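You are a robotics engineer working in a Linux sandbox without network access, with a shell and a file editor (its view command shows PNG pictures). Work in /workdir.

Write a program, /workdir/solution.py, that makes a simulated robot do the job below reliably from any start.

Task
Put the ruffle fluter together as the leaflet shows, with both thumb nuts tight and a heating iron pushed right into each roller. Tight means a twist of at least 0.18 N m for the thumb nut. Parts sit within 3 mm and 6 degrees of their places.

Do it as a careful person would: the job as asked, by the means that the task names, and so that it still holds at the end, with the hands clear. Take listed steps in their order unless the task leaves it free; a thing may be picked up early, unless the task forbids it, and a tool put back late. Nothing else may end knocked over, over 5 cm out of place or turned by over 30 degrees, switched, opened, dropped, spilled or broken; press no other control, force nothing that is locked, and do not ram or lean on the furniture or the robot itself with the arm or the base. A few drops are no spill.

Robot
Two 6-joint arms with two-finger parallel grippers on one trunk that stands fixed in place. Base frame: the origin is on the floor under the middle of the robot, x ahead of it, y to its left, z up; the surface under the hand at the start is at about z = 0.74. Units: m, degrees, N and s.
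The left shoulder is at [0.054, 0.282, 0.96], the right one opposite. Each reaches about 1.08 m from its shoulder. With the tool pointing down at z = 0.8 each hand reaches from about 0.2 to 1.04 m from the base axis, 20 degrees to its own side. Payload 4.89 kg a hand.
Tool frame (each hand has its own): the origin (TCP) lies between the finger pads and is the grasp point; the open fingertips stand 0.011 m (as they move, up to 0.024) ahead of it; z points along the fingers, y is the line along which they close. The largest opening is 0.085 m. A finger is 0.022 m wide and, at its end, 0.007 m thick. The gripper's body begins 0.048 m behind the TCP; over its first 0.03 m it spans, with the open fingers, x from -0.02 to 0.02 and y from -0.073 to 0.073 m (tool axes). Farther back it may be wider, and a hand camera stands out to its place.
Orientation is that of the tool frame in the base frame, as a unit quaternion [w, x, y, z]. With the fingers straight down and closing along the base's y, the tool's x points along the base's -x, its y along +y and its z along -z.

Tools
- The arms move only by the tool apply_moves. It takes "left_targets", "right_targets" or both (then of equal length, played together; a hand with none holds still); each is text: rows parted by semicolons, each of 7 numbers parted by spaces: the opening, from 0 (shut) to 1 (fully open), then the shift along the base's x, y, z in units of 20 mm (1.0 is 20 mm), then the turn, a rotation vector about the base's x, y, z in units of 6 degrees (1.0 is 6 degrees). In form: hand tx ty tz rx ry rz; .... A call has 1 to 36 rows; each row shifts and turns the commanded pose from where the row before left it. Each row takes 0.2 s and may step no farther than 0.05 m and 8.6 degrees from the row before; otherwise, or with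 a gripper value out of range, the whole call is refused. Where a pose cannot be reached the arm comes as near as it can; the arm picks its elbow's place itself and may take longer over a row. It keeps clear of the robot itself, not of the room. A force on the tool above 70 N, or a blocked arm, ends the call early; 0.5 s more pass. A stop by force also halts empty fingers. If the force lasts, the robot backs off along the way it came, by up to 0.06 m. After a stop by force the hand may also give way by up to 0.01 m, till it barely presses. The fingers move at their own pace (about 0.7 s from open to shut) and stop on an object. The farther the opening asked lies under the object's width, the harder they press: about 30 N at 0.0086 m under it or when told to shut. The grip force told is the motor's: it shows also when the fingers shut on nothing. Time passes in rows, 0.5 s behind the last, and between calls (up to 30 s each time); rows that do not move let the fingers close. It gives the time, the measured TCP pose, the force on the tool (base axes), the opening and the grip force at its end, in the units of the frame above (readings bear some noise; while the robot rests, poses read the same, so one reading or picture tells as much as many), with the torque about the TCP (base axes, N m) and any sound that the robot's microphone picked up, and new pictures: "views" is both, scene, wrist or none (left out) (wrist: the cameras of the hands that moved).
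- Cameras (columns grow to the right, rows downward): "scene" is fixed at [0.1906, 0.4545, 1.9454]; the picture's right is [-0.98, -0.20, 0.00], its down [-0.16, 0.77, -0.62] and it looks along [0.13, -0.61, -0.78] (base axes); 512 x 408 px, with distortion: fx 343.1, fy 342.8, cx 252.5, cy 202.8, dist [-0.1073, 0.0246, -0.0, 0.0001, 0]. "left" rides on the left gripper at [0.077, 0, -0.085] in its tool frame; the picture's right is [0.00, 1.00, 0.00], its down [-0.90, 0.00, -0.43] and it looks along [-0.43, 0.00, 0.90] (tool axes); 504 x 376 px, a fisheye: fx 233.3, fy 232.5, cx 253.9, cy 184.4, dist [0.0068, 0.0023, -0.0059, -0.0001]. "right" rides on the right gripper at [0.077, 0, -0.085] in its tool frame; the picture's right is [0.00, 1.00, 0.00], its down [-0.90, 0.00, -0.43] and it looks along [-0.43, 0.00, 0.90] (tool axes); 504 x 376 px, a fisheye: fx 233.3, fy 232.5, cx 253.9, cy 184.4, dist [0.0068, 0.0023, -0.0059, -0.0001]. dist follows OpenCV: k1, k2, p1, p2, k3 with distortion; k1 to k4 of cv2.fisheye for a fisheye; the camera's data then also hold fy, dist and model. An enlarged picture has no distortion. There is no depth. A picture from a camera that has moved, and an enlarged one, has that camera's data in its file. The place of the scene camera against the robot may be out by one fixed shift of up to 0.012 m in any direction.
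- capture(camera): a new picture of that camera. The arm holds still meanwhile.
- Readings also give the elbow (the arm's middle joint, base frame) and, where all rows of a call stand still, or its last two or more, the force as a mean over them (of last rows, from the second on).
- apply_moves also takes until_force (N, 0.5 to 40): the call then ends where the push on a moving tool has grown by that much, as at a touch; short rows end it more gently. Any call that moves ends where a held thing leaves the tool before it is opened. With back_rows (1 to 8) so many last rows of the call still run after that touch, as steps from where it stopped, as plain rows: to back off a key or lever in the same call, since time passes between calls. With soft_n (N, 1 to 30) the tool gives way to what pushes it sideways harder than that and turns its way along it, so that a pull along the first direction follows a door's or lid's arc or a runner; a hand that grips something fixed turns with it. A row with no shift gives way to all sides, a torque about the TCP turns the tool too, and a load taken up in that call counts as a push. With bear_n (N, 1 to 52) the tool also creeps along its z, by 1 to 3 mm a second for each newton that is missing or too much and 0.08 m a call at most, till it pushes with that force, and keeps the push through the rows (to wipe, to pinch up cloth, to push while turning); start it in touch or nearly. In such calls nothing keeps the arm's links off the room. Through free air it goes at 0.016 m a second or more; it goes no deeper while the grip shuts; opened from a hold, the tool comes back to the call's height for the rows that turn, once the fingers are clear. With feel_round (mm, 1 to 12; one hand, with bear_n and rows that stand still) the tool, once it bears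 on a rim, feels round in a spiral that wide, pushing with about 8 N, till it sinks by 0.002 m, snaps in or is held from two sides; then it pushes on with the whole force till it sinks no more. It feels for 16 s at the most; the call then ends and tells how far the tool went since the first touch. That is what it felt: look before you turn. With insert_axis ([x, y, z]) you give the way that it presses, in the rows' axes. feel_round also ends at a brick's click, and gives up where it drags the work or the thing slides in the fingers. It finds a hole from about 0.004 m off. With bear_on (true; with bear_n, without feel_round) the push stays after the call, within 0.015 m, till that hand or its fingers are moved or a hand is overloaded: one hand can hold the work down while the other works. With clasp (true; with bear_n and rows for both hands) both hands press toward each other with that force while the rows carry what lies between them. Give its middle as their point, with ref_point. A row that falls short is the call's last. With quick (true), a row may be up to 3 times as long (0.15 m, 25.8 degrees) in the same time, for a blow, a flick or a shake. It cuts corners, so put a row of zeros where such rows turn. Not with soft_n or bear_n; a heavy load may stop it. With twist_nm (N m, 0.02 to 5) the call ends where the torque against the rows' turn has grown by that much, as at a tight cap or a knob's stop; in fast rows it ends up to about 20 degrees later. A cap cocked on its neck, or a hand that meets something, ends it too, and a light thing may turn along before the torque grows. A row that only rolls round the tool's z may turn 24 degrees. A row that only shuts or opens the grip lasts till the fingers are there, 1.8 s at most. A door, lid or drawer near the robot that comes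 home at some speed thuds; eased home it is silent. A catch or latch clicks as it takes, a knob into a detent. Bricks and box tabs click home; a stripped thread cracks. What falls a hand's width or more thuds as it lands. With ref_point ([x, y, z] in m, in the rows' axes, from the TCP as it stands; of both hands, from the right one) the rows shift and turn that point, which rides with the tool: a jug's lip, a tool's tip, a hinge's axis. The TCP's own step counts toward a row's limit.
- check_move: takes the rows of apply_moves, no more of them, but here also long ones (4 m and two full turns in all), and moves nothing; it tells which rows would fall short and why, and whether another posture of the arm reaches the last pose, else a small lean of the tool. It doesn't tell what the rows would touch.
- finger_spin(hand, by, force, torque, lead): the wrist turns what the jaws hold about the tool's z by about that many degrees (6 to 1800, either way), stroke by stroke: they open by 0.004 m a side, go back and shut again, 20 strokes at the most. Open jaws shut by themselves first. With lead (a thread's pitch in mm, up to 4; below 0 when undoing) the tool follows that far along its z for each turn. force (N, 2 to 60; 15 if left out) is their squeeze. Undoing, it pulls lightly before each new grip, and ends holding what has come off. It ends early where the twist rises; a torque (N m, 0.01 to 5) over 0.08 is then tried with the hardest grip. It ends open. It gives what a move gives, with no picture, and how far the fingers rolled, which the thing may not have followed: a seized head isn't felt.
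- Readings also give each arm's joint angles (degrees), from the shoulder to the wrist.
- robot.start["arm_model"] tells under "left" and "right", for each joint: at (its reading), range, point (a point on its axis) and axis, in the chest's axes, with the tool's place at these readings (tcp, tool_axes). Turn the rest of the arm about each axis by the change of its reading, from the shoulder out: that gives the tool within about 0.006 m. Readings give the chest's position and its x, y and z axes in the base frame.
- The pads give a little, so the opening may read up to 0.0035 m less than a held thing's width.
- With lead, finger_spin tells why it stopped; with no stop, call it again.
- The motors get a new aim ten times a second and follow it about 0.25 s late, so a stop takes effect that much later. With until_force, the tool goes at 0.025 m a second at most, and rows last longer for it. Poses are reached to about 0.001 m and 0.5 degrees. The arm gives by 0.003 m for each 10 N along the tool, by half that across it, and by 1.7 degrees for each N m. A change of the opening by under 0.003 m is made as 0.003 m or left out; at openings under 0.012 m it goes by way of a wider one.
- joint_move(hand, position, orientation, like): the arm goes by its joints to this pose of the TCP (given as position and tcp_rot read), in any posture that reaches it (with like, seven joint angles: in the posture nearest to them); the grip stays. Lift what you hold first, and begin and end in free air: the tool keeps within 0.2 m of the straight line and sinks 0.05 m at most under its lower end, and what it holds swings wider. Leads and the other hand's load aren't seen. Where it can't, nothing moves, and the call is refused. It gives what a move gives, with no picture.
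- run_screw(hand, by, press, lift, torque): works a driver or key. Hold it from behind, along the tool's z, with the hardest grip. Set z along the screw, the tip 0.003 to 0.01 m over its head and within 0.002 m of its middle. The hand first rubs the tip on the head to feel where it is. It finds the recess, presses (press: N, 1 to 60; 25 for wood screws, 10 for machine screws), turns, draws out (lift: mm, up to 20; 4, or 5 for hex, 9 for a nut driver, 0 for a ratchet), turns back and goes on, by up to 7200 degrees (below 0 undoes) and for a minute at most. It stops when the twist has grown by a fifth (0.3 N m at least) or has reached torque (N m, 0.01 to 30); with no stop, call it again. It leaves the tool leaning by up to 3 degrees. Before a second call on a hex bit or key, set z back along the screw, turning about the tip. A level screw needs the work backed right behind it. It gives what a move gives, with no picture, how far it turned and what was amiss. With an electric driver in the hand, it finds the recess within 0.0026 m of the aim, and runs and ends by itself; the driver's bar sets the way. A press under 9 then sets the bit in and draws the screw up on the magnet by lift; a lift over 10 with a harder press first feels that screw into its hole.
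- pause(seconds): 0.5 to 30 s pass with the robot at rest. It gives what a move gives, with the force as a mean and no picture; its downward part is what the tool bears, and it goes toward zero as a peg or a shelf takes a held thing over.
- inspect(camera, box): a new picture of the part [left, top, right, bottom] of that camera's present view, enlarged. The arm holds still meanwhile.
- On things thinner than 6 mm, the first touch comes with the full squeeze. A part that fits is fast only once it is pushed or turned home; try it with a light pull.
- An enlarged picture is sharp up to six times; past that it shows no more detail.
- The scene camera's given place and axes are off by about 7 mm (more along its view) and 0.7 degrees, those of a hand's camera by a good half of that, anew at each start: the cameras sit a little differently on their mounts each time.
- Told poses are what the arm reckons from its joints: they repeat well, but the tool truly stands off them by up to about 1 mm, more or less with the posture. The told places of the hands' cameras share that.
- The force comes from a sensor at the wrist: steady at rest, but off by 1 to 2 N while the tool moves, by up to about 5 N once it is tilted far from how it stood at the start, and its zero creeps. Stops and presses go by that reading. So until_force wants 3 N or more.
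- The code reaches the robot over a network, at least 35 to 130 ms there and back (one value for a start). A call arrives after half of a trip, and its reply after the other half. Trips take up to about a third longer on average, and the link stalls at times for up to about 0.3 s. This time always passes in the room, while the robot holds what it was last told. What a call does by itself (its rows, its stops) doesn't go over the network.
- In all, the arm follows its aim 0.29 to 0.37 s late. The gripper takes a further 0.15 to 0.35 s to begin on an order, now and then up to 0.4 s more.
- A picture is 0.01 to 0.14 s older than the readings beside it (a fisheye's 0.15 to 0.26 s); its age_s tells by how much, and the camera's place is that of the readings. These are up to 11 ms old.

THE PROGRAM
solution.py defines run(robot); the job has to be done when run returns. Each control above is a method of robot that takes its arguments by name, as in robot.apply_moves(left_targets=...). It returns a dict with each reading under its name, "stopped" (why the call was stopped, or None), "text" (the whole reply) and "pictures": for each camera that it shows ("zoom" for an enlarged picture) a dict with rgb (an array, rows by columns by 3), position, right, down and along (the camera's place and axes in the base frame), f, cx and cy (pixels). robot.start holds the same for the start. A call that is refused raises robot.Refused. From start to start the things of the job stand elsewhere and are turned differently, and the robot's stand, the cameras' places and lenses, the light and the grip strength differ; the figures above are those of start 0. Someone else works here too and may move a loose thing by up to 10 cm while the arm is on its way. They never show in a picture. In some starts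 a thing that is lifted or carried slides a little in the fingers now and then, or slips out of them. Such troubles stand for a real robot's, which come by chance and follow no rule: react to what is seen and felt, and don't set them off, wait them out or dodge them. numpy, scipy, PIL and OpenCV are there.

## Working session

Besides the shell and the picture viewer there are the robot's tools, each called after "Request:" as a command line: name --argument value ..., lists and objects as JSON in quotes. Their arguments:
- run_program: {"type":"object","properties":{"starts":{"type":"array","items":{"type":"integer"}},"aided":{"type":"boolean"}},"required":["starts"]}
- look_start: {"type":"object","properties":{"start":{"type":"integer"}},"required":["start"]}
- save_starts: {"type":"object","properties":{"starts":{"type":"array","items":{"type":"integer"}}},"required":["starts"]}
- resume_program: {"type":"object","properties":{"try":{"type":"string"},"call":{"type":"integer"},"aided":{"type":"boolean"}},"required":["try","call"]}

Start 0 reads:
clock: 0.0
left_position: [0.5711, 0.2643, 1.0536]
left_tcp_rot: [0.0, -0.001, 1.0, 0.0]
left_force: [0.0, 0.0, 0.0]
left_ft_torque: [0.0, 0.0, 0.0]
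left_grip_width: 0.0852
left_grasp_force: 0.0
left_joint angles: [2.4, 4.8, 0.0, 98.2, 102.9, 90.0, 2.5]
left_elbow: [0.0951, 0.4122, 1.3841]
right_position: [0.6985, -0.3496, 1.0497]
right_tcp_rot: [0.001, -0.001, 1.0, -0.002]
right_force: [0.0, 0.0, 0.0]
right_ft_torque: [0.0, 0.0, 0.0]
right_grip_width: 0.0852
right_grasp_force: 0.0
right_joint angles: [-5.7, 19.5, 0.0, 80.6, 100.2, 90.2, -5.8]
right_elbow: [0.202, -0.427, 1.3608]
chest position: [0.0001, 0.0002, 0.96]
chest axes: [[1.0, 0.0004, 0.0], [-0.0004, 1.0, 0.0], [0.0, 0.0, 1.0]]
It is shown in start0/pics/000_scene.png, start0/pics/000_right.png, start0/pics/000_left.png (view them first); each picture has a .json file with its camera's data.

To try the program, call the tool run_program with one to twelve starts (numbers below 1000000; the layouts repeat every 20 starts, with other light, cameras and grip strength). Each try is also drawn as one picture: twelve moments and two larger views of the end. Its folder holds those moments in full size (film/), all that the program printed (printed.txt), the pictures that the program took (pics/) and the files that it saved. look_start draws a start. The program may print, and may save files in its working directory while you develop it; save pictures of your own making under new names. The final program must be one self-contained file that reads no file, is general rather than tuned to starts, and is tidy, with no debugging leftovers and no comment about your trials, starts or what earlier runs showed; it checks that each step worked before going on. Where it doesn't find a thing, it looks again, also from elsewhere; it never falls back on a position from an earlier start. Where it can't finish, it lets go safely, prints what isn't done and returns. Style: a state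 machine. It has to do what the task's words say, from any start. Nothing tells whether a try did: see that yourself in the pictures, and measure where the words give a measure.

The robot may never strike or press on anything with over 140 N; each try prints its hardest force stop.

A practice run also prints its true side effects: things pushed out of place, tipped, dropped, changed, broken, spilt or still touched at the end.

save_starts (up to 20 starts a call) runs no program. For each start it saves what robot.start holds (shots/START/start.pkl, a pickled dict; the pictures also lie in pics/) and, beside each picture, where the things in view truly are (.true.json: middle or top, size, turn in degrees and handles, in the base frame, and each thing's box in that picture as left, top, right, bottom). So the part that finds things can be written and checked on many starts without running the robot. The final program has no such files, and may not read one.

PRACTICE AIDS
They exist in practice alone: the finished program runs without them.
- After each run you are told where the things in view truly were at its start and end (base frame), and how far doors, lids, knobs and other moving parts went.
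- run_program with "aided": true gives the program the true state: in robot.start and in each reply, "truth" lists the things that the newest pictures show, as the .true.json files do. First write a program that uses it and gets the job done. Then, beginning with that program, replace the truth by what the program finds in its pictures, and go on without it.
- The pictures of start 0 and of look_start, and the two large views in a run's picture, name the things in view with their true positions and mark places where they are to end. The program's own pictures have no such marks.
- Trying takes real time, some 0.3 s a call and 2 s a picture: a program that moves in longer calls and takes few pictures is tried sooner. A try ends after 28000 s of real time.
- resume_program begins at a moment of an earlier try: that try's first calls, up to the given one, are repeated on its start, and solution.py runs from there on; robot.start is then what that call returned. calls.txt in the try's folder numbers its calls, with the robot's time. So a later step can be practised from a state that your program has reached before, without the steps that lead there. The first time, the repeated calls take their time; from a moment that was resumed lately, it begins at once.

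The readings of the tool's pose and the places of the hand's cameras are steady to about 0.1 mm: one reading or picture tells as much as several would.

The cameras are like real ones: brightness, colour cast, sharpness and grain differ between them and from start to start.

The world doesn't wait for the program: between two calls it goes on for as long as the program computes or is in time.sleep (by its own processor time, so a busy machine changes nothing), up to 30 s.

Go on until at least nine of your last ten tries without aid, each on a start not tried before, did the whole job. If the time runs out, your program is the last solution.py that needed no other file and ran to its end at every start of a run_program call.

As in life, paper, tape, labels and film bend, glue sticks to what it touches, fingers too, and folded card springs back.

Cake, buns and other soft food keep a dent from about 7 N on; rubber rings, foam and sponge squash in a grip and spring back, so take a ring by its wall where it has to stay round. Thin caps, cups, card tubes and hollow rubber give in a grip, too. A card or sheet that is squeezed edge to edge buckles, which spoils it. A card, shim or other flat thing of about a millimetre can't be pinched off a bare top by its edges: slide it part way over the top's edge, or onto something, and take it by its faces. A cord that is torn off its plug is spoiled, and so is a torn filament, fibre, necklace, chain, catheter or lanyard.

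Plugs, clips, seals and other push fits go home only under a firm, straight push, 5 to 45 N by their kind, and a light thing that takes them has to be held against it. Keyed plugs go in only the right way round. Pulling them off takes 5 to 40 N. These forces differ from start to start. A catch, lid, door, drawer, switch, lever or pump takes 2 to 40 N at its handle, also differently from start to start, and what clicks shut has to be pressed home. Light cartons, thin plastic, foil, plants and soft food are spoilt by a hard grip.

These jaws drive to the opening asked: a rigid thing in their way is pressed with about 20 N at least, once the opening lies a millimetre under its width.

```bash
cd /workdir && ls -laR . | head -50 && cat start0/pics/*.json && nproc && free -g && python3 -c "import cv2, scipy, numpy; print(cv2.__version__, scipy.__version__, numpy.__version__)"
```

```text
.:
total 16
drwxr-xr-x  4 agent agent 4096 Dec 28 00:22 .
drwxr-xr-x 22 root  root  4096 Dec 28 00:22 ..
drwxr-xr-x  2 agent agent 4096 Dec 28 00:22 pics
drwxr-xr-x  3 agent agent 4096 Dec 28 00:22 start0

./pics:
total 8
drwxr-xr-x 2 agent agent 4096 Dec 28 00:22 .
drwxr-xr-x 4 agent agent 4096 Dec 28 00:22 ..

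./start0:
total 12
drwxr-xr-x 3 agent agent 4096 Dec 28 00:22 .
drwxr-xr-x 4 agent agent 4096 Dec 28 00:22 ..
drwxr-xr-x 2 agent agent 4096 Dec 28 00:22 pics

./start0/pics:
total 892
drwxr-xr-x 2 agent agent   4096 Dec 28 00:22 .
drwxr-xr-x 3 agent agent   4096 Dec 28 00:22 ..
-rw-r--r-- 1 agent agent    271 Jan  1  1970 000_left.json
-rw-r--r-- 1 agent agent 294339 Jan  1  1970 000_left.png
-rw-r--r-- 1 agent agent    270 Jan  1  1970 000_right.json
-rw-r--r-- 1 agent agent 272402 Jan  1  1970 000_right.png
-rw-r--r-- 1 agent agent    275 Jan  1  1970 000_scene.json
-rw-r--r-- 1 agent agent 322798 Jan  1  1970 000_scene.png
{"position": [0.4941, 0.2647, 1.1392], "right": [-0.0033, 1.0, 0.0006], "down": [0.9032, 0.0027, 0.4292], "along": [0.4292, 0.002, -0.9032], "f": 233.3, "cx": 253.9, "cy": 184.4, "fy": 232.5, "dist": [0.0068, 0.0023, -0.0059, -0.0001], "model": "fisheye", "age_s": 0.184}{"position": [0.622, -0.349, 1.134], "right": [-0.0028, 1.0, -0.0019], "down": [0.9024, 0.0034, 0.431], "along": [0.431, -0.0005, -0.9024], "f": 233.3, "cx": 253.9, "cy": 184.4, "fy": 232.5, "dist": [0.0068, 0.0023, -0.0059, -0.0001], "model": "fisheye", "age_s": 0.232}{"position": [0.1906, 0.4545, 1.9454], "right": [-0.9794, -0.2018, 0.0], "down": [-0.1581, 0.7675, -0.6212], "along": [0.1254, -0.6084, -0.7836], "f": 343.1, "cx": 252.5, "cy": 202.8, "fy": 342.8, "dist": [-0.1073, 0.0246, -0.0, 0.0001, 0], "model": "radial", "age_s": 0.014}2
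               total        used        free      shared  buff/cache   available
Mem:               3           0           3           0           0           3
Swap:              0           0           0
4.12.0 1.16.1 2.3.5
```

View /workdir/start0/pics/000_scene.png

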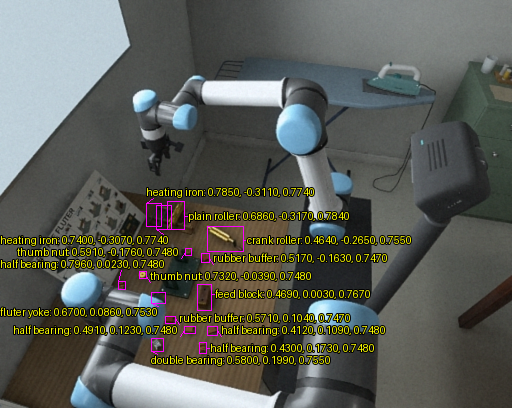

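View /workdir/start0/pics/000_right.png

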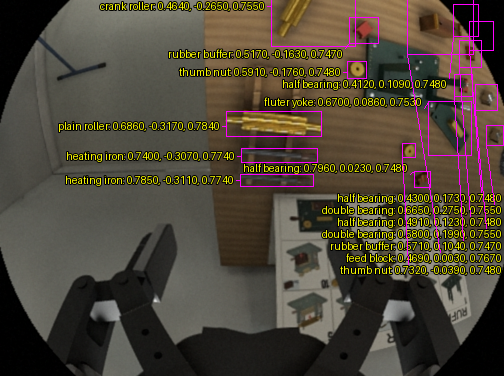

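View /workdir/start0/pics/000_left.png

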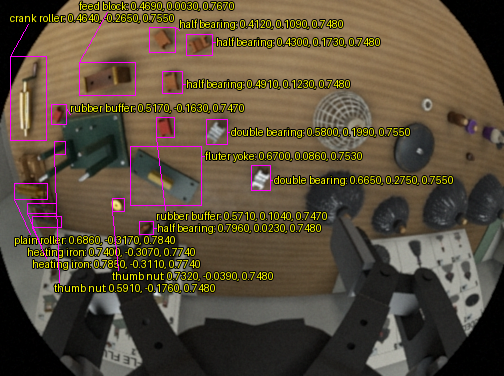

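Request:
save_starts --starts '[0,1,2,3,4,5,6,7,8,9,10,11,12,13,14,15,16,17,18,19]'

```text
shots/0: start.pkl, pics/000_scene.true.json, pics/000_right.true.json, pics/000_left.true.json
shots/1: start.pkl, pics/000_scene.true.json, pics/000_right.true.json, pics/000_left.true.json
shots/2: start.pkl, pics/000_scene.true.json, pics/000_right.true.json, pics/000_left.true.json
shots/3: start.pkl, pics/000_scene.true.json, pics/000_right.true.json, pics/000_left.true.json
shots/4: start.pkl, pics/000_scene.true.json, pics/000_right.true.json, pics/000_left.true.json
shots/5: start.pkl, pics/000_scene.true.json, pics/000_right.true.json, pics/000_left.true.json
shots/6: start.pkl, pics/000_scene.true.json, pics/000_right.true.json, pics/000_left.true.json
shots/7: start.pkl, pics/000_scene.true.json, pics/000_right.true.json, pics/000_left.true.json
shots/8: start.pkl, pics/000_scene.true.json, pics/000_right.true.json, pics/000_left.true.json
shots/9: start.pkl, pics/000_scene.true.json, pics/000_right.true.json, pics/000_left.true.json
shots/10: start.pkl, pics/000_scene.true.json, pics/000_right.true.json, pics/000_left.true.json
shots/11: start.pkl, pics/000_scene.true.json, pics/000_right.true.json, pics/000_left.true.json
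shots/12: start.pkl, pics/000_scene.true.json, pics/000_right.true.json, pics/000_left.true.json
shots/13: start.pkl, pics/000_scene.true.json, pics/000_right.true.json, pics/000_left.true.json
shots/14: start.pkl, pics/000_scene.true.json, pics/000_right.true.json, pics/000_left.true.json
shots/15: start.pkl, pics/000_scene.true.json, pics/000_right.true.json, pics/000_left.true.json
shots/16: start.pkl, pics/000_scene.true.json, pics/000_right.true.json, pics/000_left.true.json
shots/17: start.pkl, pics/000_scene.true.json, pics/000_right.true.json, pics/000_left.true.json
shots/18: start.pkl, pics/000_scene.true.json, pics/000_right.true.json, pics/000_left.true.json
shots/19: start.pkl, pics/000_scene.true.json, pics/000_right.true.json, pics/000_left.true.json
```

Request:
look_start --start 1

```text
clock: 0.0
left_position: [0.5604, 0.3299, 1.1407]
left_tcp_rot: [0.001, 0.0, 1.0, 0.001]
left_force: [0.0, 0.0, 0.0]
left_ft_torque: [0.0, 0.0, 0.0]
left_grip_width: 0.0851
left_grasp_force: 0.1
left_joint angles: [-5.0, -0.3, 0.0, 90.7, 90.5, 90.0, -5.1]
left_elbow: [0.0592, 0.4129, 1.385]
right_position: [0.5424, -0.1386, 1.1402]
right_tcp_rot: [0.0, 0.0, 1.0, 0.001]
right_force: [0.0, 0.0, 0.0]
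right_ft_torque: [0.0, 0.0, 0.0]
right_grip_width: 0.0851
right_grasp_force: 0.2
right_joint angles: [16.4, 6.8, 0.0, 83.2, 90.0, 89.9, 16.3]
right_elbow: [0.106, -0.3988, 1.382]
chest position: [0.0, -0.0001, 0.96]
chest axes: [[1.0, 0.0, 0.0], [0.0, 1.0, 0.0], [0.0, 0.0, 1.0]]
pictures: runs/002_start1/pics/000_scene.png, runs/002_start1/pics/000_right.png, runs/002_start1/pics/000_left.png
```

```bash
cd /workdir && ls -R shots/0 runs && cat shots/0/pics/000_scene.true.json; echo; cat shots/0/pics/000_left.true.json; echo; python3 -c "
import pickle
d=pickle.load(open('shots/0/start.pkl','rb'))
for k,v in d.items():
    if k=='pictures':
        for c,p in v.items(): print(c,{a:(b.shape if a=='rgb' else b) for a,b in p.items()})
    else: print(k,':',v)
"; pip list 2>/dev/null
```

```text
runs:
002_start1

runs/002_start1:
pics

runs/002_start1/pics:
000_left.json
000_left.png
000_right.json
000_right.png
000_scene.json
000_scene.png

shots/0:
pics
start.pkl

shots/0/pics:
000_left.json
000_left.png
000_left.true.json
000_right.json
000_right.png
000_right.true.json
000_scene.json
000_scene.png
000_scene.true.json
{"time_s": 0.0, "things": [{"name": "half bearing", "centre": [0.43, 0.173, 0.748], "size": [0.019, 0.032, 0.016], "yaw": 23.0, "tilt": 0, "foot_top_z": [0.74, 0.756], "box": [199, 342, 206, 353]}, {"name": "half bearing", "centre": [0.412, 0.109, 0.748], "size": [0.019, 0.032, 0.016], "yaw": -59.0, "tilt": 180, "foot_top_z": [0.74, 0.756], "box": [207, 326, 217, 335]}, {"name": "double bearing", "centre": [0.665, 0.275, 0.755], "size": [0.019, 0.032, 0.03], "yaw": -117.0, "tilt": 0, "foot_top_z": [0.74, 0.77]}, {"name": "rubber buffer", "centre": [0.517, -0.163, 0.747], "size": [0.019, 0.032, 0.014], "yaw": -135.0, "tilt": 0, "foot_top_z": [0.74, 0.754],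 "box": [201, 253, 209, 262]}, {"name": "half bearing", "centre": [0.796, 0.023, 0.748], "size": [0.019, 0.032, 0.016], "yaw": 28.0, "tilt": 0, "foot_top_z": [0.74, 0.756], "box": [118, 281, 125, 289]}, {"name": "half bearing", "centre": [0.491, 0.123, 0.748], "size": [0.019, 0.032, 0.016], "yaw": -82.0, "tilt": 180, "foot_top_z": [0.74, 0.756], "box": [184, 326, 195, 333]}, {"name": "double bearing", "centre": [0.58, 0.199, 0.755], "size": [0.019, 0.032, 0.03], "yaw": 52.0, "tilt": 0, "foot_top_z": [0.74, 0.77], "box": [151, 338, 163, 351]}, {"name": "rubber buffer", "centre": [0.571, 0.104, 0.747], "size": [0.019, 0.032, 0.014], "yaw": 99.0, "tilt": 0, "foot_top_z": [0.74, 0.754], "box": [165, 316, 175, 323]}, {"name": "crank roller", "centre": [0.464, -0.265, 0.755], "size": [0.183, 0.029, 0.049], "yaw": 154.0, "tilt": 9, "foot_top_z": [0.716, 0.794], "box": [207, 226, 243, 251]}, {"name": "plain roller", "centre": [0.686, -0.317, 0.784], "size": [0.144, 0.029, 0.029], "yaw": -95.0, "tilt": 0, "foot_top_z": [0.77, 0.799], "box": [167, 201, 184, 229]}, {"name": "heating iron", "centre": [0.74, -0.307, 0.774], "size": [0.126, 0.014, 0.014], "yaw": -95.0, "tilt": 15, "foot_top_z": [0.765, 0.782], "box": [156, 205, 171, 229]}, {"name": "heating iron", "centre": [0.785, -0.311, 0.774], "size": [0.126, 0.014, 0.014], "yaw": -95.0, "tilt": 15, "foot_top_z": [0.765, 0.782], "box": [146, 203, 161, 226]}, {"name": "fluter yoke", "centre": [0.67, 0.086, 0.753], "size": [0.14, 0.054, 0.027], "yaw": -121.0, "tilt": 0, "foot_top_z": [0.74, 0.767], "box": [151, 292, 165, 303]}, {"name": "feed block", "centre": [0.469, 0.003, 0.767], "size": [0.072, 0.03, 0.054], "yaw": 94.0, "tilt": 0, "foot_top_z": [0.74, 0.794], "box": [197, 284, 211, 310]}, {"name": "thumb nut", "centre": [0.732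, -0.039, 0.748], "size": [0.026, 0.025, 0.016], "yaw": -93.0, "tilt": 0, "foot_top_z": [0.74, 0.756], "box": [139, 271, 146, 278]}, {"name": "thumb nut", "centre": [0.591, -0.176, 0.748], "size": [0.026, 0.025, 0.016], "yaw": 46.0, "tilt": 0, "foot_top_z": [0.74, 0.756], "box": [185, 248, 191, 255]}]}
{"time_s": 0.0, "things": [{"name": "half bearing", "centre": [0.43, 0.173, 0.748], "size": [0.019, 0.032, 0.016], "yaw": 23.0, "tilt": 0, "foot_top_z": [0.74, 0.756], "box": [186, 34, 212, 55]}, {"name": "half bearing", "centre": [0.412, 0.109, 0.748], "size": [0.019, 0.032, 0.016], "yaw": -59.0, "tilt": 180, "foot_top_z": [0.74, 0.756], "box": [149, 27, 175, 52]}, {"name": "double bearing", "centre": [0.665, 0.275, 0.755], "size": [0.019, 0.032, 0.03], "yaw": -117.0, "tilt": 0, "foot_top_z": [0.74, 0.77], "box": [251, 165, 270, 190]}, {"name": "rubber buffer", "centre": [0.517, -0.163, 0.747], "size": [0.019, 0.032, 0.014], "yaw": -135.0, "tilt": 0, "foot_top_z": [0.74, 0.754], "box": [51, 104, 66, 124]}, {"name": "half bearing", "centre": [0.796, 0.023, 0.748], "size": [0.019, 0.032, 0.016], "yaw": 28.0, "tilt": 0, "foot_top_z": [0.74, 0.756], "box": [139, 221, 153, 234]}, {"name": "half bearing", "centre": [0.491, 0.123, 0.748], "size": [0.019, 0.032, 0.016], "yaw": -82.0, "tilt": 180, "foot_top_z": [0.74, 0.756], "box": [162, 71, 182, 93]}, {"name": "double bearing", "centre": [0.58, 0.199, 0.755], "size": [0.019, 0.032, 0.03], "yaw": 52.0, "tilt": 0, "foot_top_z": [0.74, 0.77], "box": [206, 119, 227, 144]}, {"name": "rubber buffer", "centre": [0.571, 0.104, 0.747], "size": [0.019, 0.032, 0.014], "yaw": 99.0, "tilt": 0, "foot_top_z": [0.74, 0.754], "box": [156, 117, 174, 137]}, {"name": "crank roller", "centre": [0.464, -0.265, 0.755], "size": [0.183, 0.029, 0.049], "yaw":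 154.0, "tilt": 9, "foot_top_z": [0.716, 0.794], "box": [10, 56, 46, 140]}, {"name": "plain roller", "centre": [0.686, -0.317, 0.784], "size": [0.144, 0.029, 0.029], "yaw": -95.0, "tilt": 0, "foot_top_z": [0.77, 0.799], "box": [14, 183, 47, 199]}, {"name": "heating iron", "centre": [0.74, -0.307, 0.774], "size": [0.126, 0.014, 0.014], "yaw": -95.0, "tilt": 15, "foot_top_z": [0.765, 0.782], "box": [27, 203, 56, 213]}, {"name": "heating iron", "centre": [0.785, -0.311, 0.774], "size": [0.126, 0.014, 0.014], "yaw": -95.0, "tilt": 15, "foot_top_z": [0.765, 0.782], "box": [32, 216, 61, 227]}, {"name": "fluter yoke", "centre": [0.67, 0.086, 0.753], "size": [0.14, 0.054, 0.027], "yaw": -121.0, "tilt": 0, "foot_top_z": [0.74, 0.767], "box": [130, 146, 201, 205]}, {"name": "feed block", "centre": [0.469, 0.003, 0.767], "size": [0.072, 0.03, 0.054], "yaw": 94.0, "tilt": 0, "foot_top_z": [0.74, 0.794], "box": [79, 62, 135, 95]}, {"name": "thumb nut", "centre": [0.732, -0.039, 0.748], "size": [0.026, 0.025, 0.016], "yaw": -93.0, "tilt": 0, "foot_top_z": [0.74, 0.756], "box": [112, 198, 124, 211]}, {"name": "thumb nut", "centre": [0.591, -0.176, 0.748], "size": [0.026, 0.025, 0.016], "yaw": 46.0, "tilt": 0, "foot_top_z": [0.74, 0.756], "box": [54, 141, 65, 154]}]}
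stopped : None
text : clock: 0.0
left_position: [0.5711, 0.2643, 1.0536]
left_tcp_rot: [0.0, -0.001, 1.0, 0.0]
left_force: [0.0, 0.0, 0.0]
left_ft_torque: [0.0, 0.0, 0.0]
left_grip_width: 0.0852
left_grasp_force: 0.0
left_joint angles: [2.4, 4.8, 0.0, 98.2, 102.9, 90.0, 2.5]
left_elbow: [0.0951, 0.4122, 1.3841]
right_position: [0.6985, -0.3496, 1.0497]
right_tcp_rot: [0.001, -0.001, 1.0, -0.002]
right_force: [0.0, 0.0, 0.0]
right_ft_torque: [0.0, 0.0, 0.0]
right_grip_width: 0.0852
right_grasp_force: 0.0
right_joint angles: [-5.7, 19.5, 0.0, 80.6, 100.2, 90.2, -5.8]
right_elbow: [0.202, -0.427, 1.3608]
chest position: [0.0001, 0.0002, 0.96]
chest axes: [[1.0, 0.0004, 0.0], [-0.0004, 1.0, 0.0], [0.0, 0.0, 1.0]]
clock : 0.0
left_position : [0.5711, 0.2643, 1.0536]
left_tcp_rot : [0.0, -0.001, 1.0, 0.0]
left_force : [0.0, 0.0, 0.0]
left_ft_torque : [0.0, 0.0, 0.0]
left_grip_width : 0.0852
left_grasp_force : 0.0
left_joint angles : [2.4, 4.8, 0.0, 98.2, 102.9, 90.0, 2.5]
left_elbow : [0.0951, 0.4122, 1.3841]
right_position : [0.6985, -0.3496, 1.0497]
right_tcp_rot : [0.001, -0.001, 1.0, -0.002]
right_force : [0.0, 0.0, 0.0]
right_ft_torque : [0.0, 0.0, 0.0]
right_grip_width : 0.0852
right_grasp_force : 0.0
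right_joint angles : [-5.7, 19.5, 0.0, 80.6, 100.2, 90.2, -5.8]
right_elbow : [0.202, -0.427, 1.3608]
chest position : [0.0001, 0.0002, 0.96]
chest axes : [[1.0, 0.0004, 0.0], [-0.0004, 1.0, 0.0], [0.0, 0.0, 1.0]]
scene {'position': array([0.1906, 0.4545, 1.9454]), 'right': array([-0.9794, -0.2018,  0.    ]), 'down': array([-0.1581,  0.7675, -0.6212]), 'along': array([ 0.1254, -0.6084, -0.7836]), 'f': 343.1, 'cx': 252.5, 'cy': 202.8, 'fy': 342.8, 'dist': array([-1.073e-01,  2.460e-02, -0.000e+00,  1.000e-04,  0.000e+00]), 'model': 'radial', 'age_s': 0.014, 'rgb': (408, 512, 3)}
right {'position': array([ 0.622, -0.349,  1.134]), 'right': array([-0.0028,  1.    , -0.0019]), 'down': array([0.9024, 0.0034, 0.431 ]), 'along': array([ 4.310e-01, -5.000e-04, -9.024e-01]), 'f': 233.3, 'cx': 253.9, 'cy': 184.4, 'fy': 232.5, 'dist': array([ 0.0068,  0.0023, -0.0059, -0.0001]), 'model': 'fisheye', 'age_s': 0.232, 'rgb': (376, 504, 3)}
left {'position': array([0.4941, 0.2647, 1.1392]), 'right': array([-3.3e-03,  1.0e+00,  6.0e-04]), 'down': array([0.9032, 0.0027, 0.4292]), 'along': array([ 0.4292,  0.002 , -0.9032]), 'f': 233.3, 'cx': 253.9, 'cy': 184.4, 'fy': 232.5, 'dist': array([ 0.0068,  0.0023, -0.0059, -0.0001]), 'model': 'fisheye', 'age_s': 0.184, 'rgb': (376, 504, 3)}
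arm_model : {'left': {'at': [2.43, 4.77, 0.0, 98.18, 102.9, 89.96, 2.52], 'range': [[-170.0, 170.0], [-95.0, 112.0], [0.0, 0.0], [2.0, 164.0], [-66.0, 273.0], [-170.0, 170.0], [-175.0, 175.0]], 'point': [[0.06, 0.42, 0.0], [0.0542, 0.2821, 0.0], [0.0542, 0.2821, 0.0], [0.095, 0.4115, 0.4235], [0.4767, 0.3953, 0.3357], [0.4713, 0.2684, 0.3357], [0.5711, 0.2641, 0.2356]], 'axis': [[0.0, 0.0, -1.0], [0.0424, 0.9991, 0.0], [0.0, 0.0, 0.0], [0.0424, 0.9991, 0.0], [-0.0424, -0.9991, 0.0], [0.9991, -0.0424, -0.0008], [0.0008, 0.0007, 1.0]], 'slides': [False, False, False, False, False, False, False], 'tcp': [0.571, 0.264, 0.0936], 'tool_axes': [[-1.0, -0.0015, 0.0008], [-0.0015, 1.0, -0.0007], [-0.0008, -0.0007, -1.0]]}, 'right': {'at': [-5.72, 19.52, 0.0, 80.61, 100.2, 90.17, -5.76], 'range': [[-170.0, 170.0], [-95.0, 112.0], [0.0, 0.0], [2.0, 164.0], [-66.0, 273.0], [-170.0, 170.0], [-175.0, 175.0]], 'point': [[0.06, -0.42, 0.0], [0.0738, -0.2827, 0.0], [0.0738, -0.2827, 0.0], [0.202, -0.4272, 0.4006], [0.586, -0.4656, 0.3316], [0.5986, -0.3393, 0.3316], [0.6982, -0.3495, 0.2318]], 'axis': [[0.0, 0.0, 1.0], [0.0996, 0.995, 0.0], [0.0, 0.0, 0.0], [0.0996, 0.995, 0.0], [-0.0996, -0.995, 0.0], [-0.995, 0.0996, -0.0012], [0.0009, -0.0031, -1.0]], 'slides': [False, False, False, False, False, False, False], 'tcp': [0.6984, -0.35, 0.0897], 'tool_axes': [[-1.0, -0.0007, -0.0009], [-0.0007, 1.0, -0.0031], [0.0009, -0.0031, -1.0]]}}
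```

View /workdir/runs/002_start1/pics/000_scene.png

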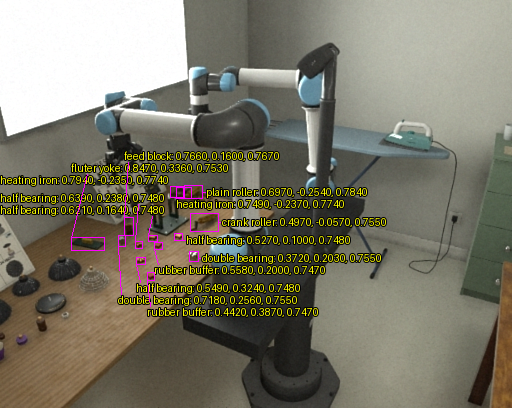

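```bash
cd /workdir && mkdir -p v && cat > tile.py <<'E'
import pickle, numpy as np, cv2, sys
for g in range(5):
    rows=[]
    for s in range(4*g,4*g+4):
        d=pickle.load(open(f'shots/{s}/start.pkl','rb'))
        ims=[]
        for c in ['scene','right','left']:
            im=d['pictures'][c]['rgb'][:,:,::-1].copy()
            o=np.zeros((408,512,3),np.uint8); h,w=im.shape[:2]; o[:min(h,408),:min(w,512)]=im[:408,:512]
            cv2.putText(o,f'{s} {c} {im.shape}',(5,15),0,0.5,(0,255,0),1)
            ims.append(o)
        rows.append(np.hstack(ims))
    cv2.imwrite(f'v/starts{g}.png',np.vstack(rows))
E
python3 tile.py; python3 -c "
import pickle,json,glob
for s in range(20):
    d=pickle.load(open(f'shots/{s}/start.pkl','rb'))
    print(s,d['left_position'],d['right_position'],d['chest position'],d['pictures']['scene']['position'],d['pictures']['left']['f'],d['pictures']['right']['f'], d['pictures']['left']['rgb'].shape)
"
```

```text
0 [0.5711, 0.2643, 1.0536] [0.6985, -0.3496, 1.0497] [0.0001, 0.0002, 0.96] [0.1906 0.4545 1.9454] 233.3 233.3 (376, 504, 3)
1 [0.5604, 0.3299, 1.1407] [0.5424, -0.1386, 1.1402] [0.0, -0.0001, 0.96] [-0.5771  1.3935  1.7675] 233.3 233.3 (376, 504, 3)
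2 [0.6575, 0.4314, 1.081] [0.5973, -0.1664, 1.0945] [-0.0001, 0.0001, 0.96] [-0.2739  1.6208  1.4899] 233.3 233.3 (376, 504, 3)
3 [0.5317, 0.1779, 1.109] [0.5473, -0.2731, 1.0678] [0.0, 0.0002, 0.9602] [0.3832 0.8246 1.317 ] 233.3 233.3 (376, 504, 3)
4 [0.5657, 0.395, 1.0719] [0.549, -0.115, 1.091] [0.0, -0.0, 0.96] [-0.1306  0.8165  1.3391] 233.3 233.3 (376, 504, 3)
5 [0.5448, 0.248, 1.0909] [0.5435, -0.1351, 1.0986] [0.0001, 0.0001, 0.9601] [0.3652 0.8555 1.2974] 233.3 233.3 (376, 504, 3)
6 [0.5605, 0.292, 1.1233] [0.5207, -0.2071, 1.0626] [-0.0001, 0.0, 0.96] [-1.5000e-03  1.5096e+00  1.7046e+00] 233.3 233.3 (376, 504, 3)
7 [0.5605, 0.2007, 1.1439] [0.5953, -0.2654, 1.0701] [-0.0, 0.0001, 0.9599] [0.2548 0.7589 1.3151] 233.3 233.3 (376, 504, 3)
8 [0.5726, 0.4047, 1.0896] [0.5275, -0.1892, 1.1404] [-0.0, -0.0, 0.9601] [0.3151 1.2875 1.418 ] 233.3 233.3 (376, 504, 3)
9 [0.5137, 0.3881, 1.1065] [0.6061, -0.0865, 1.0394] [0.0002, -0.0001, 0.9601] [0.3971 1.127  1.7896] 233.3 233.3 (376, 504, 3)
10 [0.6621, 0.3766, 1.0985] [0.5961, -0.2083, 1.1028] [0.0001, -0.0002, 0.96] [-0.1724  1.2557  1.2156] 233.3 233.3 (376, 504, 3)
11 [0.5381, 0.1568, 1.1132] [0.5948, -0.3616, 1.1404] [-0.0001, 0.0, 0.96] [0.435  0.8302 1.1808] 233.3 233.3 (376, 504, 3)
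12 [0.5789, 0.3681, 1.1449] [0.5539, -0.087, 1.0737] [-0.0, 0.0001, 0.9601] [-0.4997  1.4145  1.7078] 233.3 233.3 (376, 504, 3)
13 [0.5924, 0.2654, 1.0866] [0.5354, -0.1659, 1.1125] [0.0, 0.0001, 0.96] [0.0347 1.1912 1.3066] 233.3 233.3 (376, 504, 3)
14 [0.5953, 0.1981, 1.0687] [0.5099, -0.2332, 1.089] [-0.0, 0.0001, 0.9597] [0.1623 1.0776 1.5908] 233.3 233.3 (376, 504, 3)
15 [0.546, 0.1277, 1.0942] [0.5861, -0.3543, 1.1339] [0.0, 0.0001, 0.9601] [-0.0948  1.1525  2.0932] 233.3 233.3 (376, 504, 3)
16 [0.5117, 0.3004, 1.1289] [0.5738, -0.2203, 1.1041] [0.0, 0.0, 0.9599] [0.293  0.8579 1.4129] 233.3 233.3 (376, 504, 3)
17 [0.5081, 0.3687, 1.0841] [0.6083, -0.1741, 1.0457] [0.0002, 0.0001, 0.9599] [-0.3302  1.147   1.4295] 233.3 233.3 (376, 504, 3)
18 [0.5739, 0.4367, 1.0392] [0.4681, -0.0814, 1.136] [-0.0001, 0.0001, 0.9601] [-0.1024  1.3257  1.4743] 233.3 233.3 (376, 504, 3)
19 [0.612, 0.219, 1.128] [0.4883, -0.2751, 1.1133] [0.0002, 0.0001, 0.9597] [0.0337 1.0956 1.5647] 233.3 233.3 (376, 504, 3)
```

View /workdir/v/starts0.png

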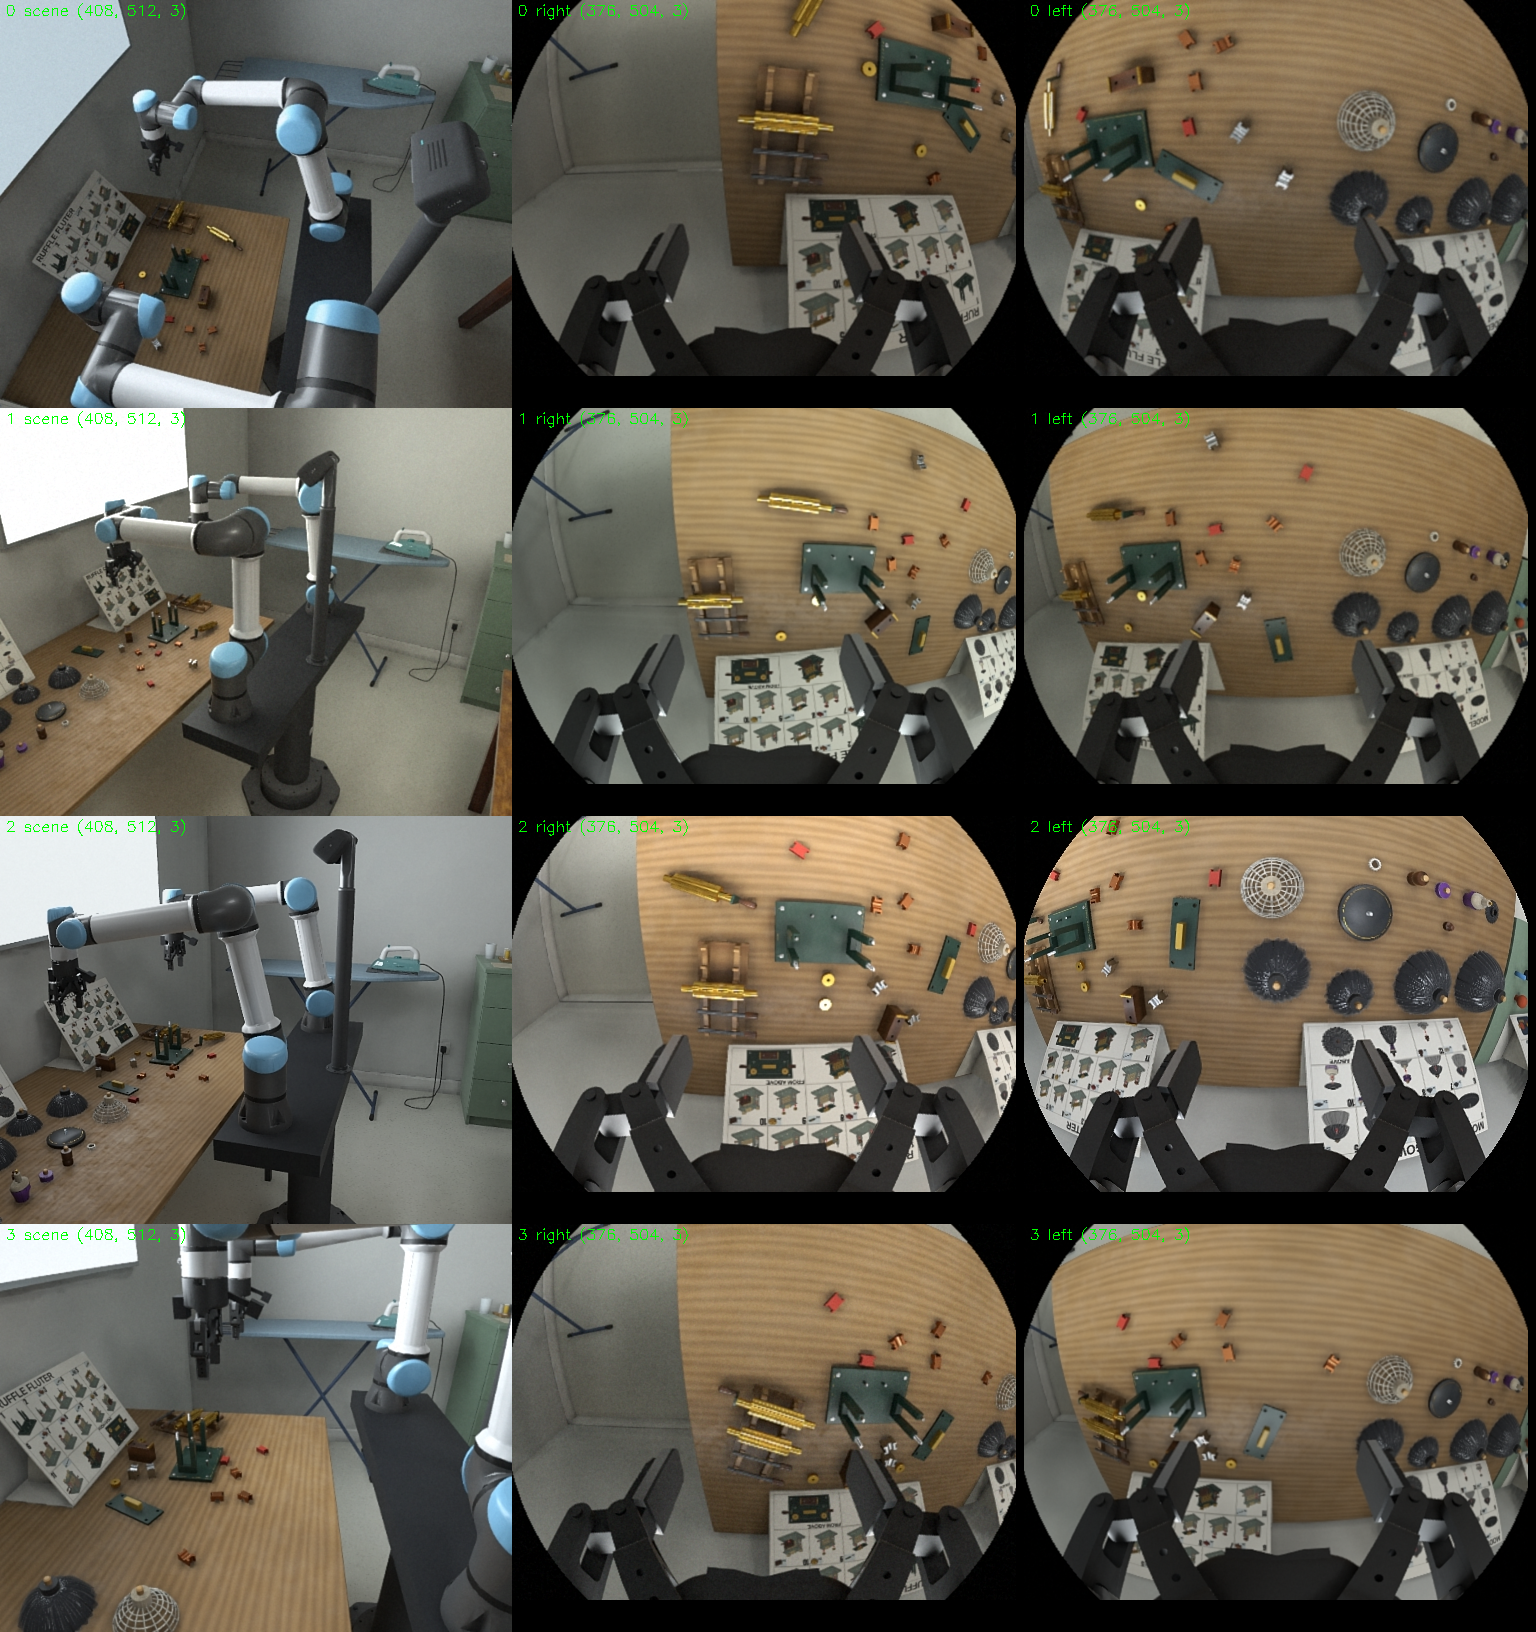

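```bash
cd /workdir && cat > truth.py <<'E'
import json,glob
def truth(s):
    out={}
    for c in ['scene','right','left']:
        for t in json.load(open(f'shots/{s}/pics/000_{c}.true.json'))['things']:
            out[(t['name'],tuple(t['centre']))]=t
    return sorted(out.values(),key=lambda t:t['name'])
if __name__=='__main__':
    import collections
    by=collections.defaultdict(list)
    for s in range(20):
        T=truth(s)
        print(s,len(T))
        for t in T: by[t['name']].append((s,t))
    for n,l in by.items():
        import numpy as np
        C=np.array([t['centre'] for s,t in l])
        print(n,len(l),C.min(0),C.max(0),set(tuple(t['size']) for s,t in l),collections.Counter(t['tilt'] for s,t in l), set(k for s,t in l for k in t))
    for n in ['crank roller','plain roller','heating iron','feed block','fluter yoke']:
        for s,t in by[n]: print(n,s,t['centre'],t['yaw'],t['tilt'])
E
python3 truth.py
```

```text
0 16
1 16
2 16
3 16
4 16
5 16
6 16
7 16
8 16
9 16
10 16
11 16
12 16
13 16
14 16
15 16
16 16
17 16
18 16
19 16
crank roller 20 [ 0.444 -0.353  0.755] [ 0.714 -0.057  0.774] {(0.183, 0.029, 0.049)} Counter({9: 15, 0: 2, 6: 1, 143: 1, 15: 1}) {'size', 'yaw', 'foot_top_z', 'tilt', 'centre', 'name', 'box'}
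double bearing 40 [ 0.372 -0.068  0.755] [0.882 0.406 0.755] {(0.019, 0.032, 0.03)} Counter({0: 40}) {'size', 'yaw', 'foot_top_z', 'tilt', 'centre', 'name', 'box'}
feed block 20 [ 0.469 -0.268  0.767] [0.937 0.326 0.767] {(0.072, 0.03, 0.054)} Counter({0: 20}) {'size', 'yaw', 'foot_top_z', 'tilt', 'centre', 'name', 'box'}
fluter yoke 20 [0.638 0.086 0.753] [0.918 0.355 0.753] {(0.14, 0.054, 0.027)} Counter({0: 20}) {'size', 'yaw', 'foot_top_z', 'tilt', 'centre', 'name', 'box'}
half bearing 80 [ 0.381 -0.08   0.748] [0.928 0.355 0.748] {(0.019, 0.032, 0.016)} Counter({0: 40, 180: 40}) {'size', 'yaw', 'foot_top_z', 'tilt', 'centre', 'name', 'box'}
heating iron 40 [ 0.627 -0.348  0.774] [ 0.941 -0.146  0.774] {(0.126, 0.014, 0.014)} Counter({15: 40}) {'size', 'yaw', 'foot_top_z', 'tilt', 'centre', 'name', 'box'}
plain roller 20 [ 0.574 -0.375  0.784] [ 0.842 -0.167  0.784] {(0.144, 0.029, 0.029)} Counter({0: 20}) {'size', 'yaw', 'foot_top_z', 'tilt', 'centre', 'name', 'box'}
rubber buffer 40 [ 0.418 -0.225  0.747] [0.999 0.475 0.747] {(0.019, 0.032, 0.014)} Counter({0: 40}) {'size', 'yaw', 'foot_top_z', 'tilt', 'centre', 'name', 'box'}
thumb nut 40 [ 0.591 -0.197  0.748] [0.943 0.108 0.748] {(0.026, 0.025, 0.016)} Counter({0: 40}) {'size', 'yaw', 'foot_top_z', 'tilt', 'centre', 'name', 'box'}
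crank roller 0 [0.464, -0.265, 0.755] 154.0 9
crank roller 1 [0.497, -0.057, 0.755] 84.0 9
crank roller 2 [0.506, -0.275, 0.755] 68.0 9
crank roller 3 [0.65, -0.273, 0.774] -110.0 0
crank roller 4 [0.688, -0.122, 0.758] -88.0 6
crank roller 5 [0.444, -0.249, 0.763] -58.0 143
crank roller 6 [0.479, -0.216, 0.755] -112.0 9
crank roller 7 [0.528, -0.322, 0.755] 123.0 9
crank roller 8 [0.602, -0.16, 0.755] 80.0 9
crank roller 9 [0.512, -0.132, 0.755] 169.0 9
crank roller 10 [0.668, -0.099, 0.755] 5.0 9
crank roller 11 [0.711, -0.353, 0.755] -87.0 9
crank roller 12 [0.714, -0.211, 0.774] -97.0 0
crank roller 13 [0.538, -0.174, 0.755] -29.0 9
crank roller 14 [0.628, -0.302, 0.755] -137.0 9
crank roller 15 [0.499, -0.173, 0.755] 99.0 9
crank roller 16 [0.602, -0.154, 0.755] 163.0 9
crank roller 17 [0.624, -0.086, 0.761] 68.0 15
crank roller 18 [0.455, -0.107, 0.755] 125.0 9
crank roller 19 [0.56, -0.269, 0.755] -45.0 9
plain roller 0 [0.686, -0.317, 0.784] -95.0 0
plain roller 1 [0.697, -0.254, 0.784] -87.0 0
plain roller 2 [0.691, -0.26, 0.784] -95.0 0
plain roller 3 [0.713, -0.275, 0.784] -110.0 0
plain roller 4 [0.842, -0.233, 0.784] -94.0 0
plain roller 5 [0.574, -0.318, 0.784] -90.0 0
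plain roller 6 [0.768, -0.301, 0.784] -109.0 0
plain roller 7 [0.741, -0.375, 0.784] -77.0 0
plain roller 8 [0.842, -0.177, 0.784] -105.0 0
plain roller 9 [0.763, -0.206, 0.784] -68.0 0
plain roller 10 [0.643, -0.249, 0.784] -87.0 0
plain roller 11 [0.836, -0.313, 0.784] -89.0 0
plain roller 12 [0.776, -0.198, 0.784] -97.0 0
plain roller 13 [0.837, -0.281, 0.784] -95.0 0
plain roller 14 [0.828, -0.303, 0.784] -93.0 0
plain roller 15 [0.792, -0.322, 0.784] -72.0 0
plain roller 16 [0.835, -0.277, 0.784] -101.0 0
plain roller 17 [0.792, -0.207, 0.784] -107.0 0
plain roller 18 [0.69, -0.167, 0.784] -86.0 0
plain roller 19 [0.741, -0.3, 0.784] -92.0 0
heating iron 0 [0.74, -0.307, 0.774] -95.0 15
heating iron 0 [0.785, -0.311, 0.774] -95.0 15
heating iron 1 [0.749, -0.237, 0.774] -87.0 15
heating iron 1 [0.794, -0.235, 0.774] -87.0 15
heating iron 2 [0.745, -0.25, 0.774] -95.0 15
heating iron 2 [0.79, -0.253, 0.774] -95.0 15
heating iron 3 [0.768, -0.279, 0.774] -110.0 15
heating iron 3 [0.81, -0.294, 0.774] -110.0 15
heating iron 4 [0.896, -0.221, 0.774] -94.0 15
heating iron 4 [0.941, -0.224, 0.774] -94.0 15
heating iron 5 [0.627, -0.302, 0.774] -90.0 15
heating iron 5 [0.672, -0.302, 0.774] -90.0 15
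heating iron 6 [0.823, -0.304, 0.774] -109.0 15
heating iron 6 [0.866, -0.318, 0.774] -109.0 15
heating iron 7 [0.789, -0.348, 0.774] -77.0 15
heating iron 7 [0.833, -0.338, 0.774] -77.0 15
heating iron 8 [0.897, -0.177, 0.774] -105.0 15
heating iron 8 [0.941, -0.189, 0.774] -105.0 15
heating iron 9 [0.806, -0.172, 0.774] -68.0 15
heating iron 9 [0.847, -0.155, 0.774] -68.0 15
heating iron 10 [0.695, -0.231, 0.774] -87.0 15
heating iron 10 [0.74, -0.229, 0.774] -87.0 15
heating iron 11 [0.889, -0.297, 0.774] -89.0 15
heating iron 11 [0.934, -0.297, 0.774] -89.0 15
heating iron 12 [0.83, -0.19, 0.774] -97.0 15
heating iron 12 [0.875, -0.195, 0.774] -97.0 15
heating iron 13 [0.891, -0.271, 0.774] -95.0 15
heating iron 13 [0.935, -0.275, 0.774] -95.0 15
heating iron 14 [0.882, -0.291, 0.774] -93.0 15
heating iron 14 [0.927, -0.294, 0.774] -93.0 15
heating iron 15 [0.837, -0.291, 0.774] -72.0 15
heating iron 15 [0.88, -0.277, 0.774] -72.0 15
heating iron 16 [0.89, -0.273, 0.774] -101.0 15
heating iron 16 [0.934, -0.282, 0.774] -101.0 15
heating iron 17 [0.847, -0.208, 0.774] -107.0 15
heating iron 17 [0.89, -0.222, 0.774] -107.0 15
heating iron 18 [0.742, -0.149, 0.774] -86.0 15
heating iron 18 [0.787, -0.146, 0.774] -86.0 15
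heating iron 19 [0.795, -0.287, 0.774] -92.0 15
heating iron 19 [0.84, -0.289, 0.774] -92.0 15
feed block 0 [0.469, 0.003, 0.767] 94.0 0
feed block 1 [0.766, 0.16, 0.767] -42.0 0
feed block 2 [0.778, 0.114, 0.767] 172.0 0
feed block 3 [0.804, -0.079, 0.767] 170.0 0
feed block 4 [0.808, 0.326, 0.767] 153.0 0
feed block 5 [0.703, 0.028, 0.767] -29.0 0
feed block 6 [0.679, 0.107, 0.767] -77.0 0
feed block 7 [0.498, -0.135, 0.767] -171.0 0
feed block 8 [0.842, 0.048, 0.767] 125.0 0
feed block 9 [0.576, -0.023, 0.767] -76.0 0
feed block 10 [0.796, 0.151, 0.767] -165.0 0
feed block 11 [0.609, -0.268, 0.767] 83.0 0
feed block 12 [0.786, -0.06, 0.767] 115.0 0
feed block 13 [0.88, -0.022, 0.767] 172.0 0
feed block 14 [0.825, 0.248, 0.767] -142.0 0
feed block 15 [0.837, -0.014, 0.767] -115.0 0
feed block 16 [0.937, 0.07, 0.767] 70.0 0
feed block 17 [0.88, 0.195, 0.767] -100.0 0
feed block 18 [0.761, 0.22, 0.767] -94.0 0
feed block 19 [0.851, 0.216, 0.767] -145.0 0
fluter yoke 0 [0.67, 0.086, 0.753] -121.0 0
fluter yoke 1 [0.847, 0.336, 0.753] -169.0 0
fluter yoke 2 [0.638, 0.252, 0.753] -10.0 0
fluter yoke 3 [0.741, 0.143, 0.753] 157.0 0
fluter yoke 4 [0.886, 0.106, 0.753] -140.0 0
fluter yoke 5 [0.73, 0.149, 0.753] 23.0 0
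fluter yoke 6 [0.868, 0.268, 0.753] 36.0 0
fluter yoke 7 [0.806, 0.153, 0.753] 103.0 0
fluter yoke 8 [0.918, 0.19, 0.753] 78.0 0
fluter yoke 9 [0.804, 0.219, 0.753] 164.0 0
fluter yoke 10 [0.691, 0.219, 0.753] -97.0 0
fluter yoke 11 [0.849, 0.146, 0.753] 36.0 0
fluter yoke 12 [0.876, 0.262, 0.753] -80.0 0
fluter yoke 13 [0.755, 0.14, 0.753] -80.0 0
fluter yoke 14 [0.889, 0.128, 0.753] -177.0 0
fluter yoke 15 [0.853, 0.128, 0.753] -115.0 0
fluter yoke 16 [0.871, 0.289, 0.753] 75.0 0
fluter yoke 17 [0.77, 0.23, 0.753] 115.0 0
fluter yoke 18 [0.715, 0.355, 0.753] -128.0 0
fluter yoke 19 [0.724, 0.193, 0.753] -121.0 0
```

```bash
cd /workdir && cat > lib0.py <<'E'
import numpy as np, cv2, pickle
from scipy.spatial.transform import Rotation as Rot
def q2R(q): return Rot.from_quat([q[1],q[2],q[3],q[0]]).as_matrix()
def R2q(R):
    x,y,z,w=Rot.from_matrix(R).as_quat(); return [float(w),float(x),float(y),float(z)]
DOWN=np.array([[-1,0,0],[0,1,0],[0,0,-1.]])
def Rz(a): return Rot.from_euler('z',a,degrees=True).as_matrix()
def Ry(a): return Rot.from_euler('y',a,degrees=True).as_matrix()
def Rx(a): return Rot.from_euler('x',a,degrees=True).as_matrix()
class Ex:
    def __init__(s,robot):
        s.r=robot; s.last=robot.start; s.n=0
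        s.p={h:np.array(robot.start[h+'_position']) for h in('left','right')}
        s.R={h:q2R(robot.start[h+'_tcp_rot']) for h in('left','right')}
        s.g={'left':1.,'right':1.}
    def move(s,h,p,R=None,g=None,step=0.04,ang=8,**kw):
        p=np.array(p,float); R=s.R[h] if R is None else R
        g=s.g[h] if g is None else g
        d=p-s.p[h]; rv=Rot.from_matrix(R@s.R[h].T).as_rotvec(degrees=True)
        n=int(max(1,np.ceil(np.linalg.norm(d)/step),np.ceil(np.linalg.norm(rv)/ang)))
        row=' '.join('%.5f'%v for v in [g,*(d/n/0.02),*(rv/n/6)])
        k=n
        while k>0:
            m=min(k,36); k-=m
            s.last=s.r.apply_moves(**{h+'_targets':';'.join([row]*m)},**kw)
        s.p[h]=p; s.R[h]=R; s.g[h]=g
        print(h,'->',np.round(p,4),s.last[h+'_position'],s.last['stopped'],s.last[h+'_joint angles'])
        return s.last
    def snap(s,h,name,box=None):
        r=s.r.capture(camera=h) if box is None else s.r.inspect(camera=h,box=box)
        pic=list(r['pictures'].values())[0]
        pickle.dump((pic,{k:v for k,v in r.items() if k!='pictures'}),open(name+'.pkl','wb'))
        cv2.imwrite(name+'.png',pic['rgb'][:,:,::-1])
        return r
E
cat lib0.py > solution.py; cat >> solution.py <<'E'
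def run(robot):
    e=Ex(robot)
    # camera looks along +x, tilted
    r=e.move('right',[0.72,-0.15,1.02],Rz(0)@Ry(-25)@DOWN)
    print(r['text'])
    r=e.snap('right','a')
    print(r['text'], r.keys())
    e.move('right',[0.62,-0.15,1.0],Ry(-15)@DOWN)
    r=e.snap('right','b')
    r=e.snap('right','b_z',[100,80,400,300])
    print(r['text'], {k:(v.shape if k=='rgb' else v) for k,v in r['pictures']['zoom'].items()})
E
```

```text
(no output)
```

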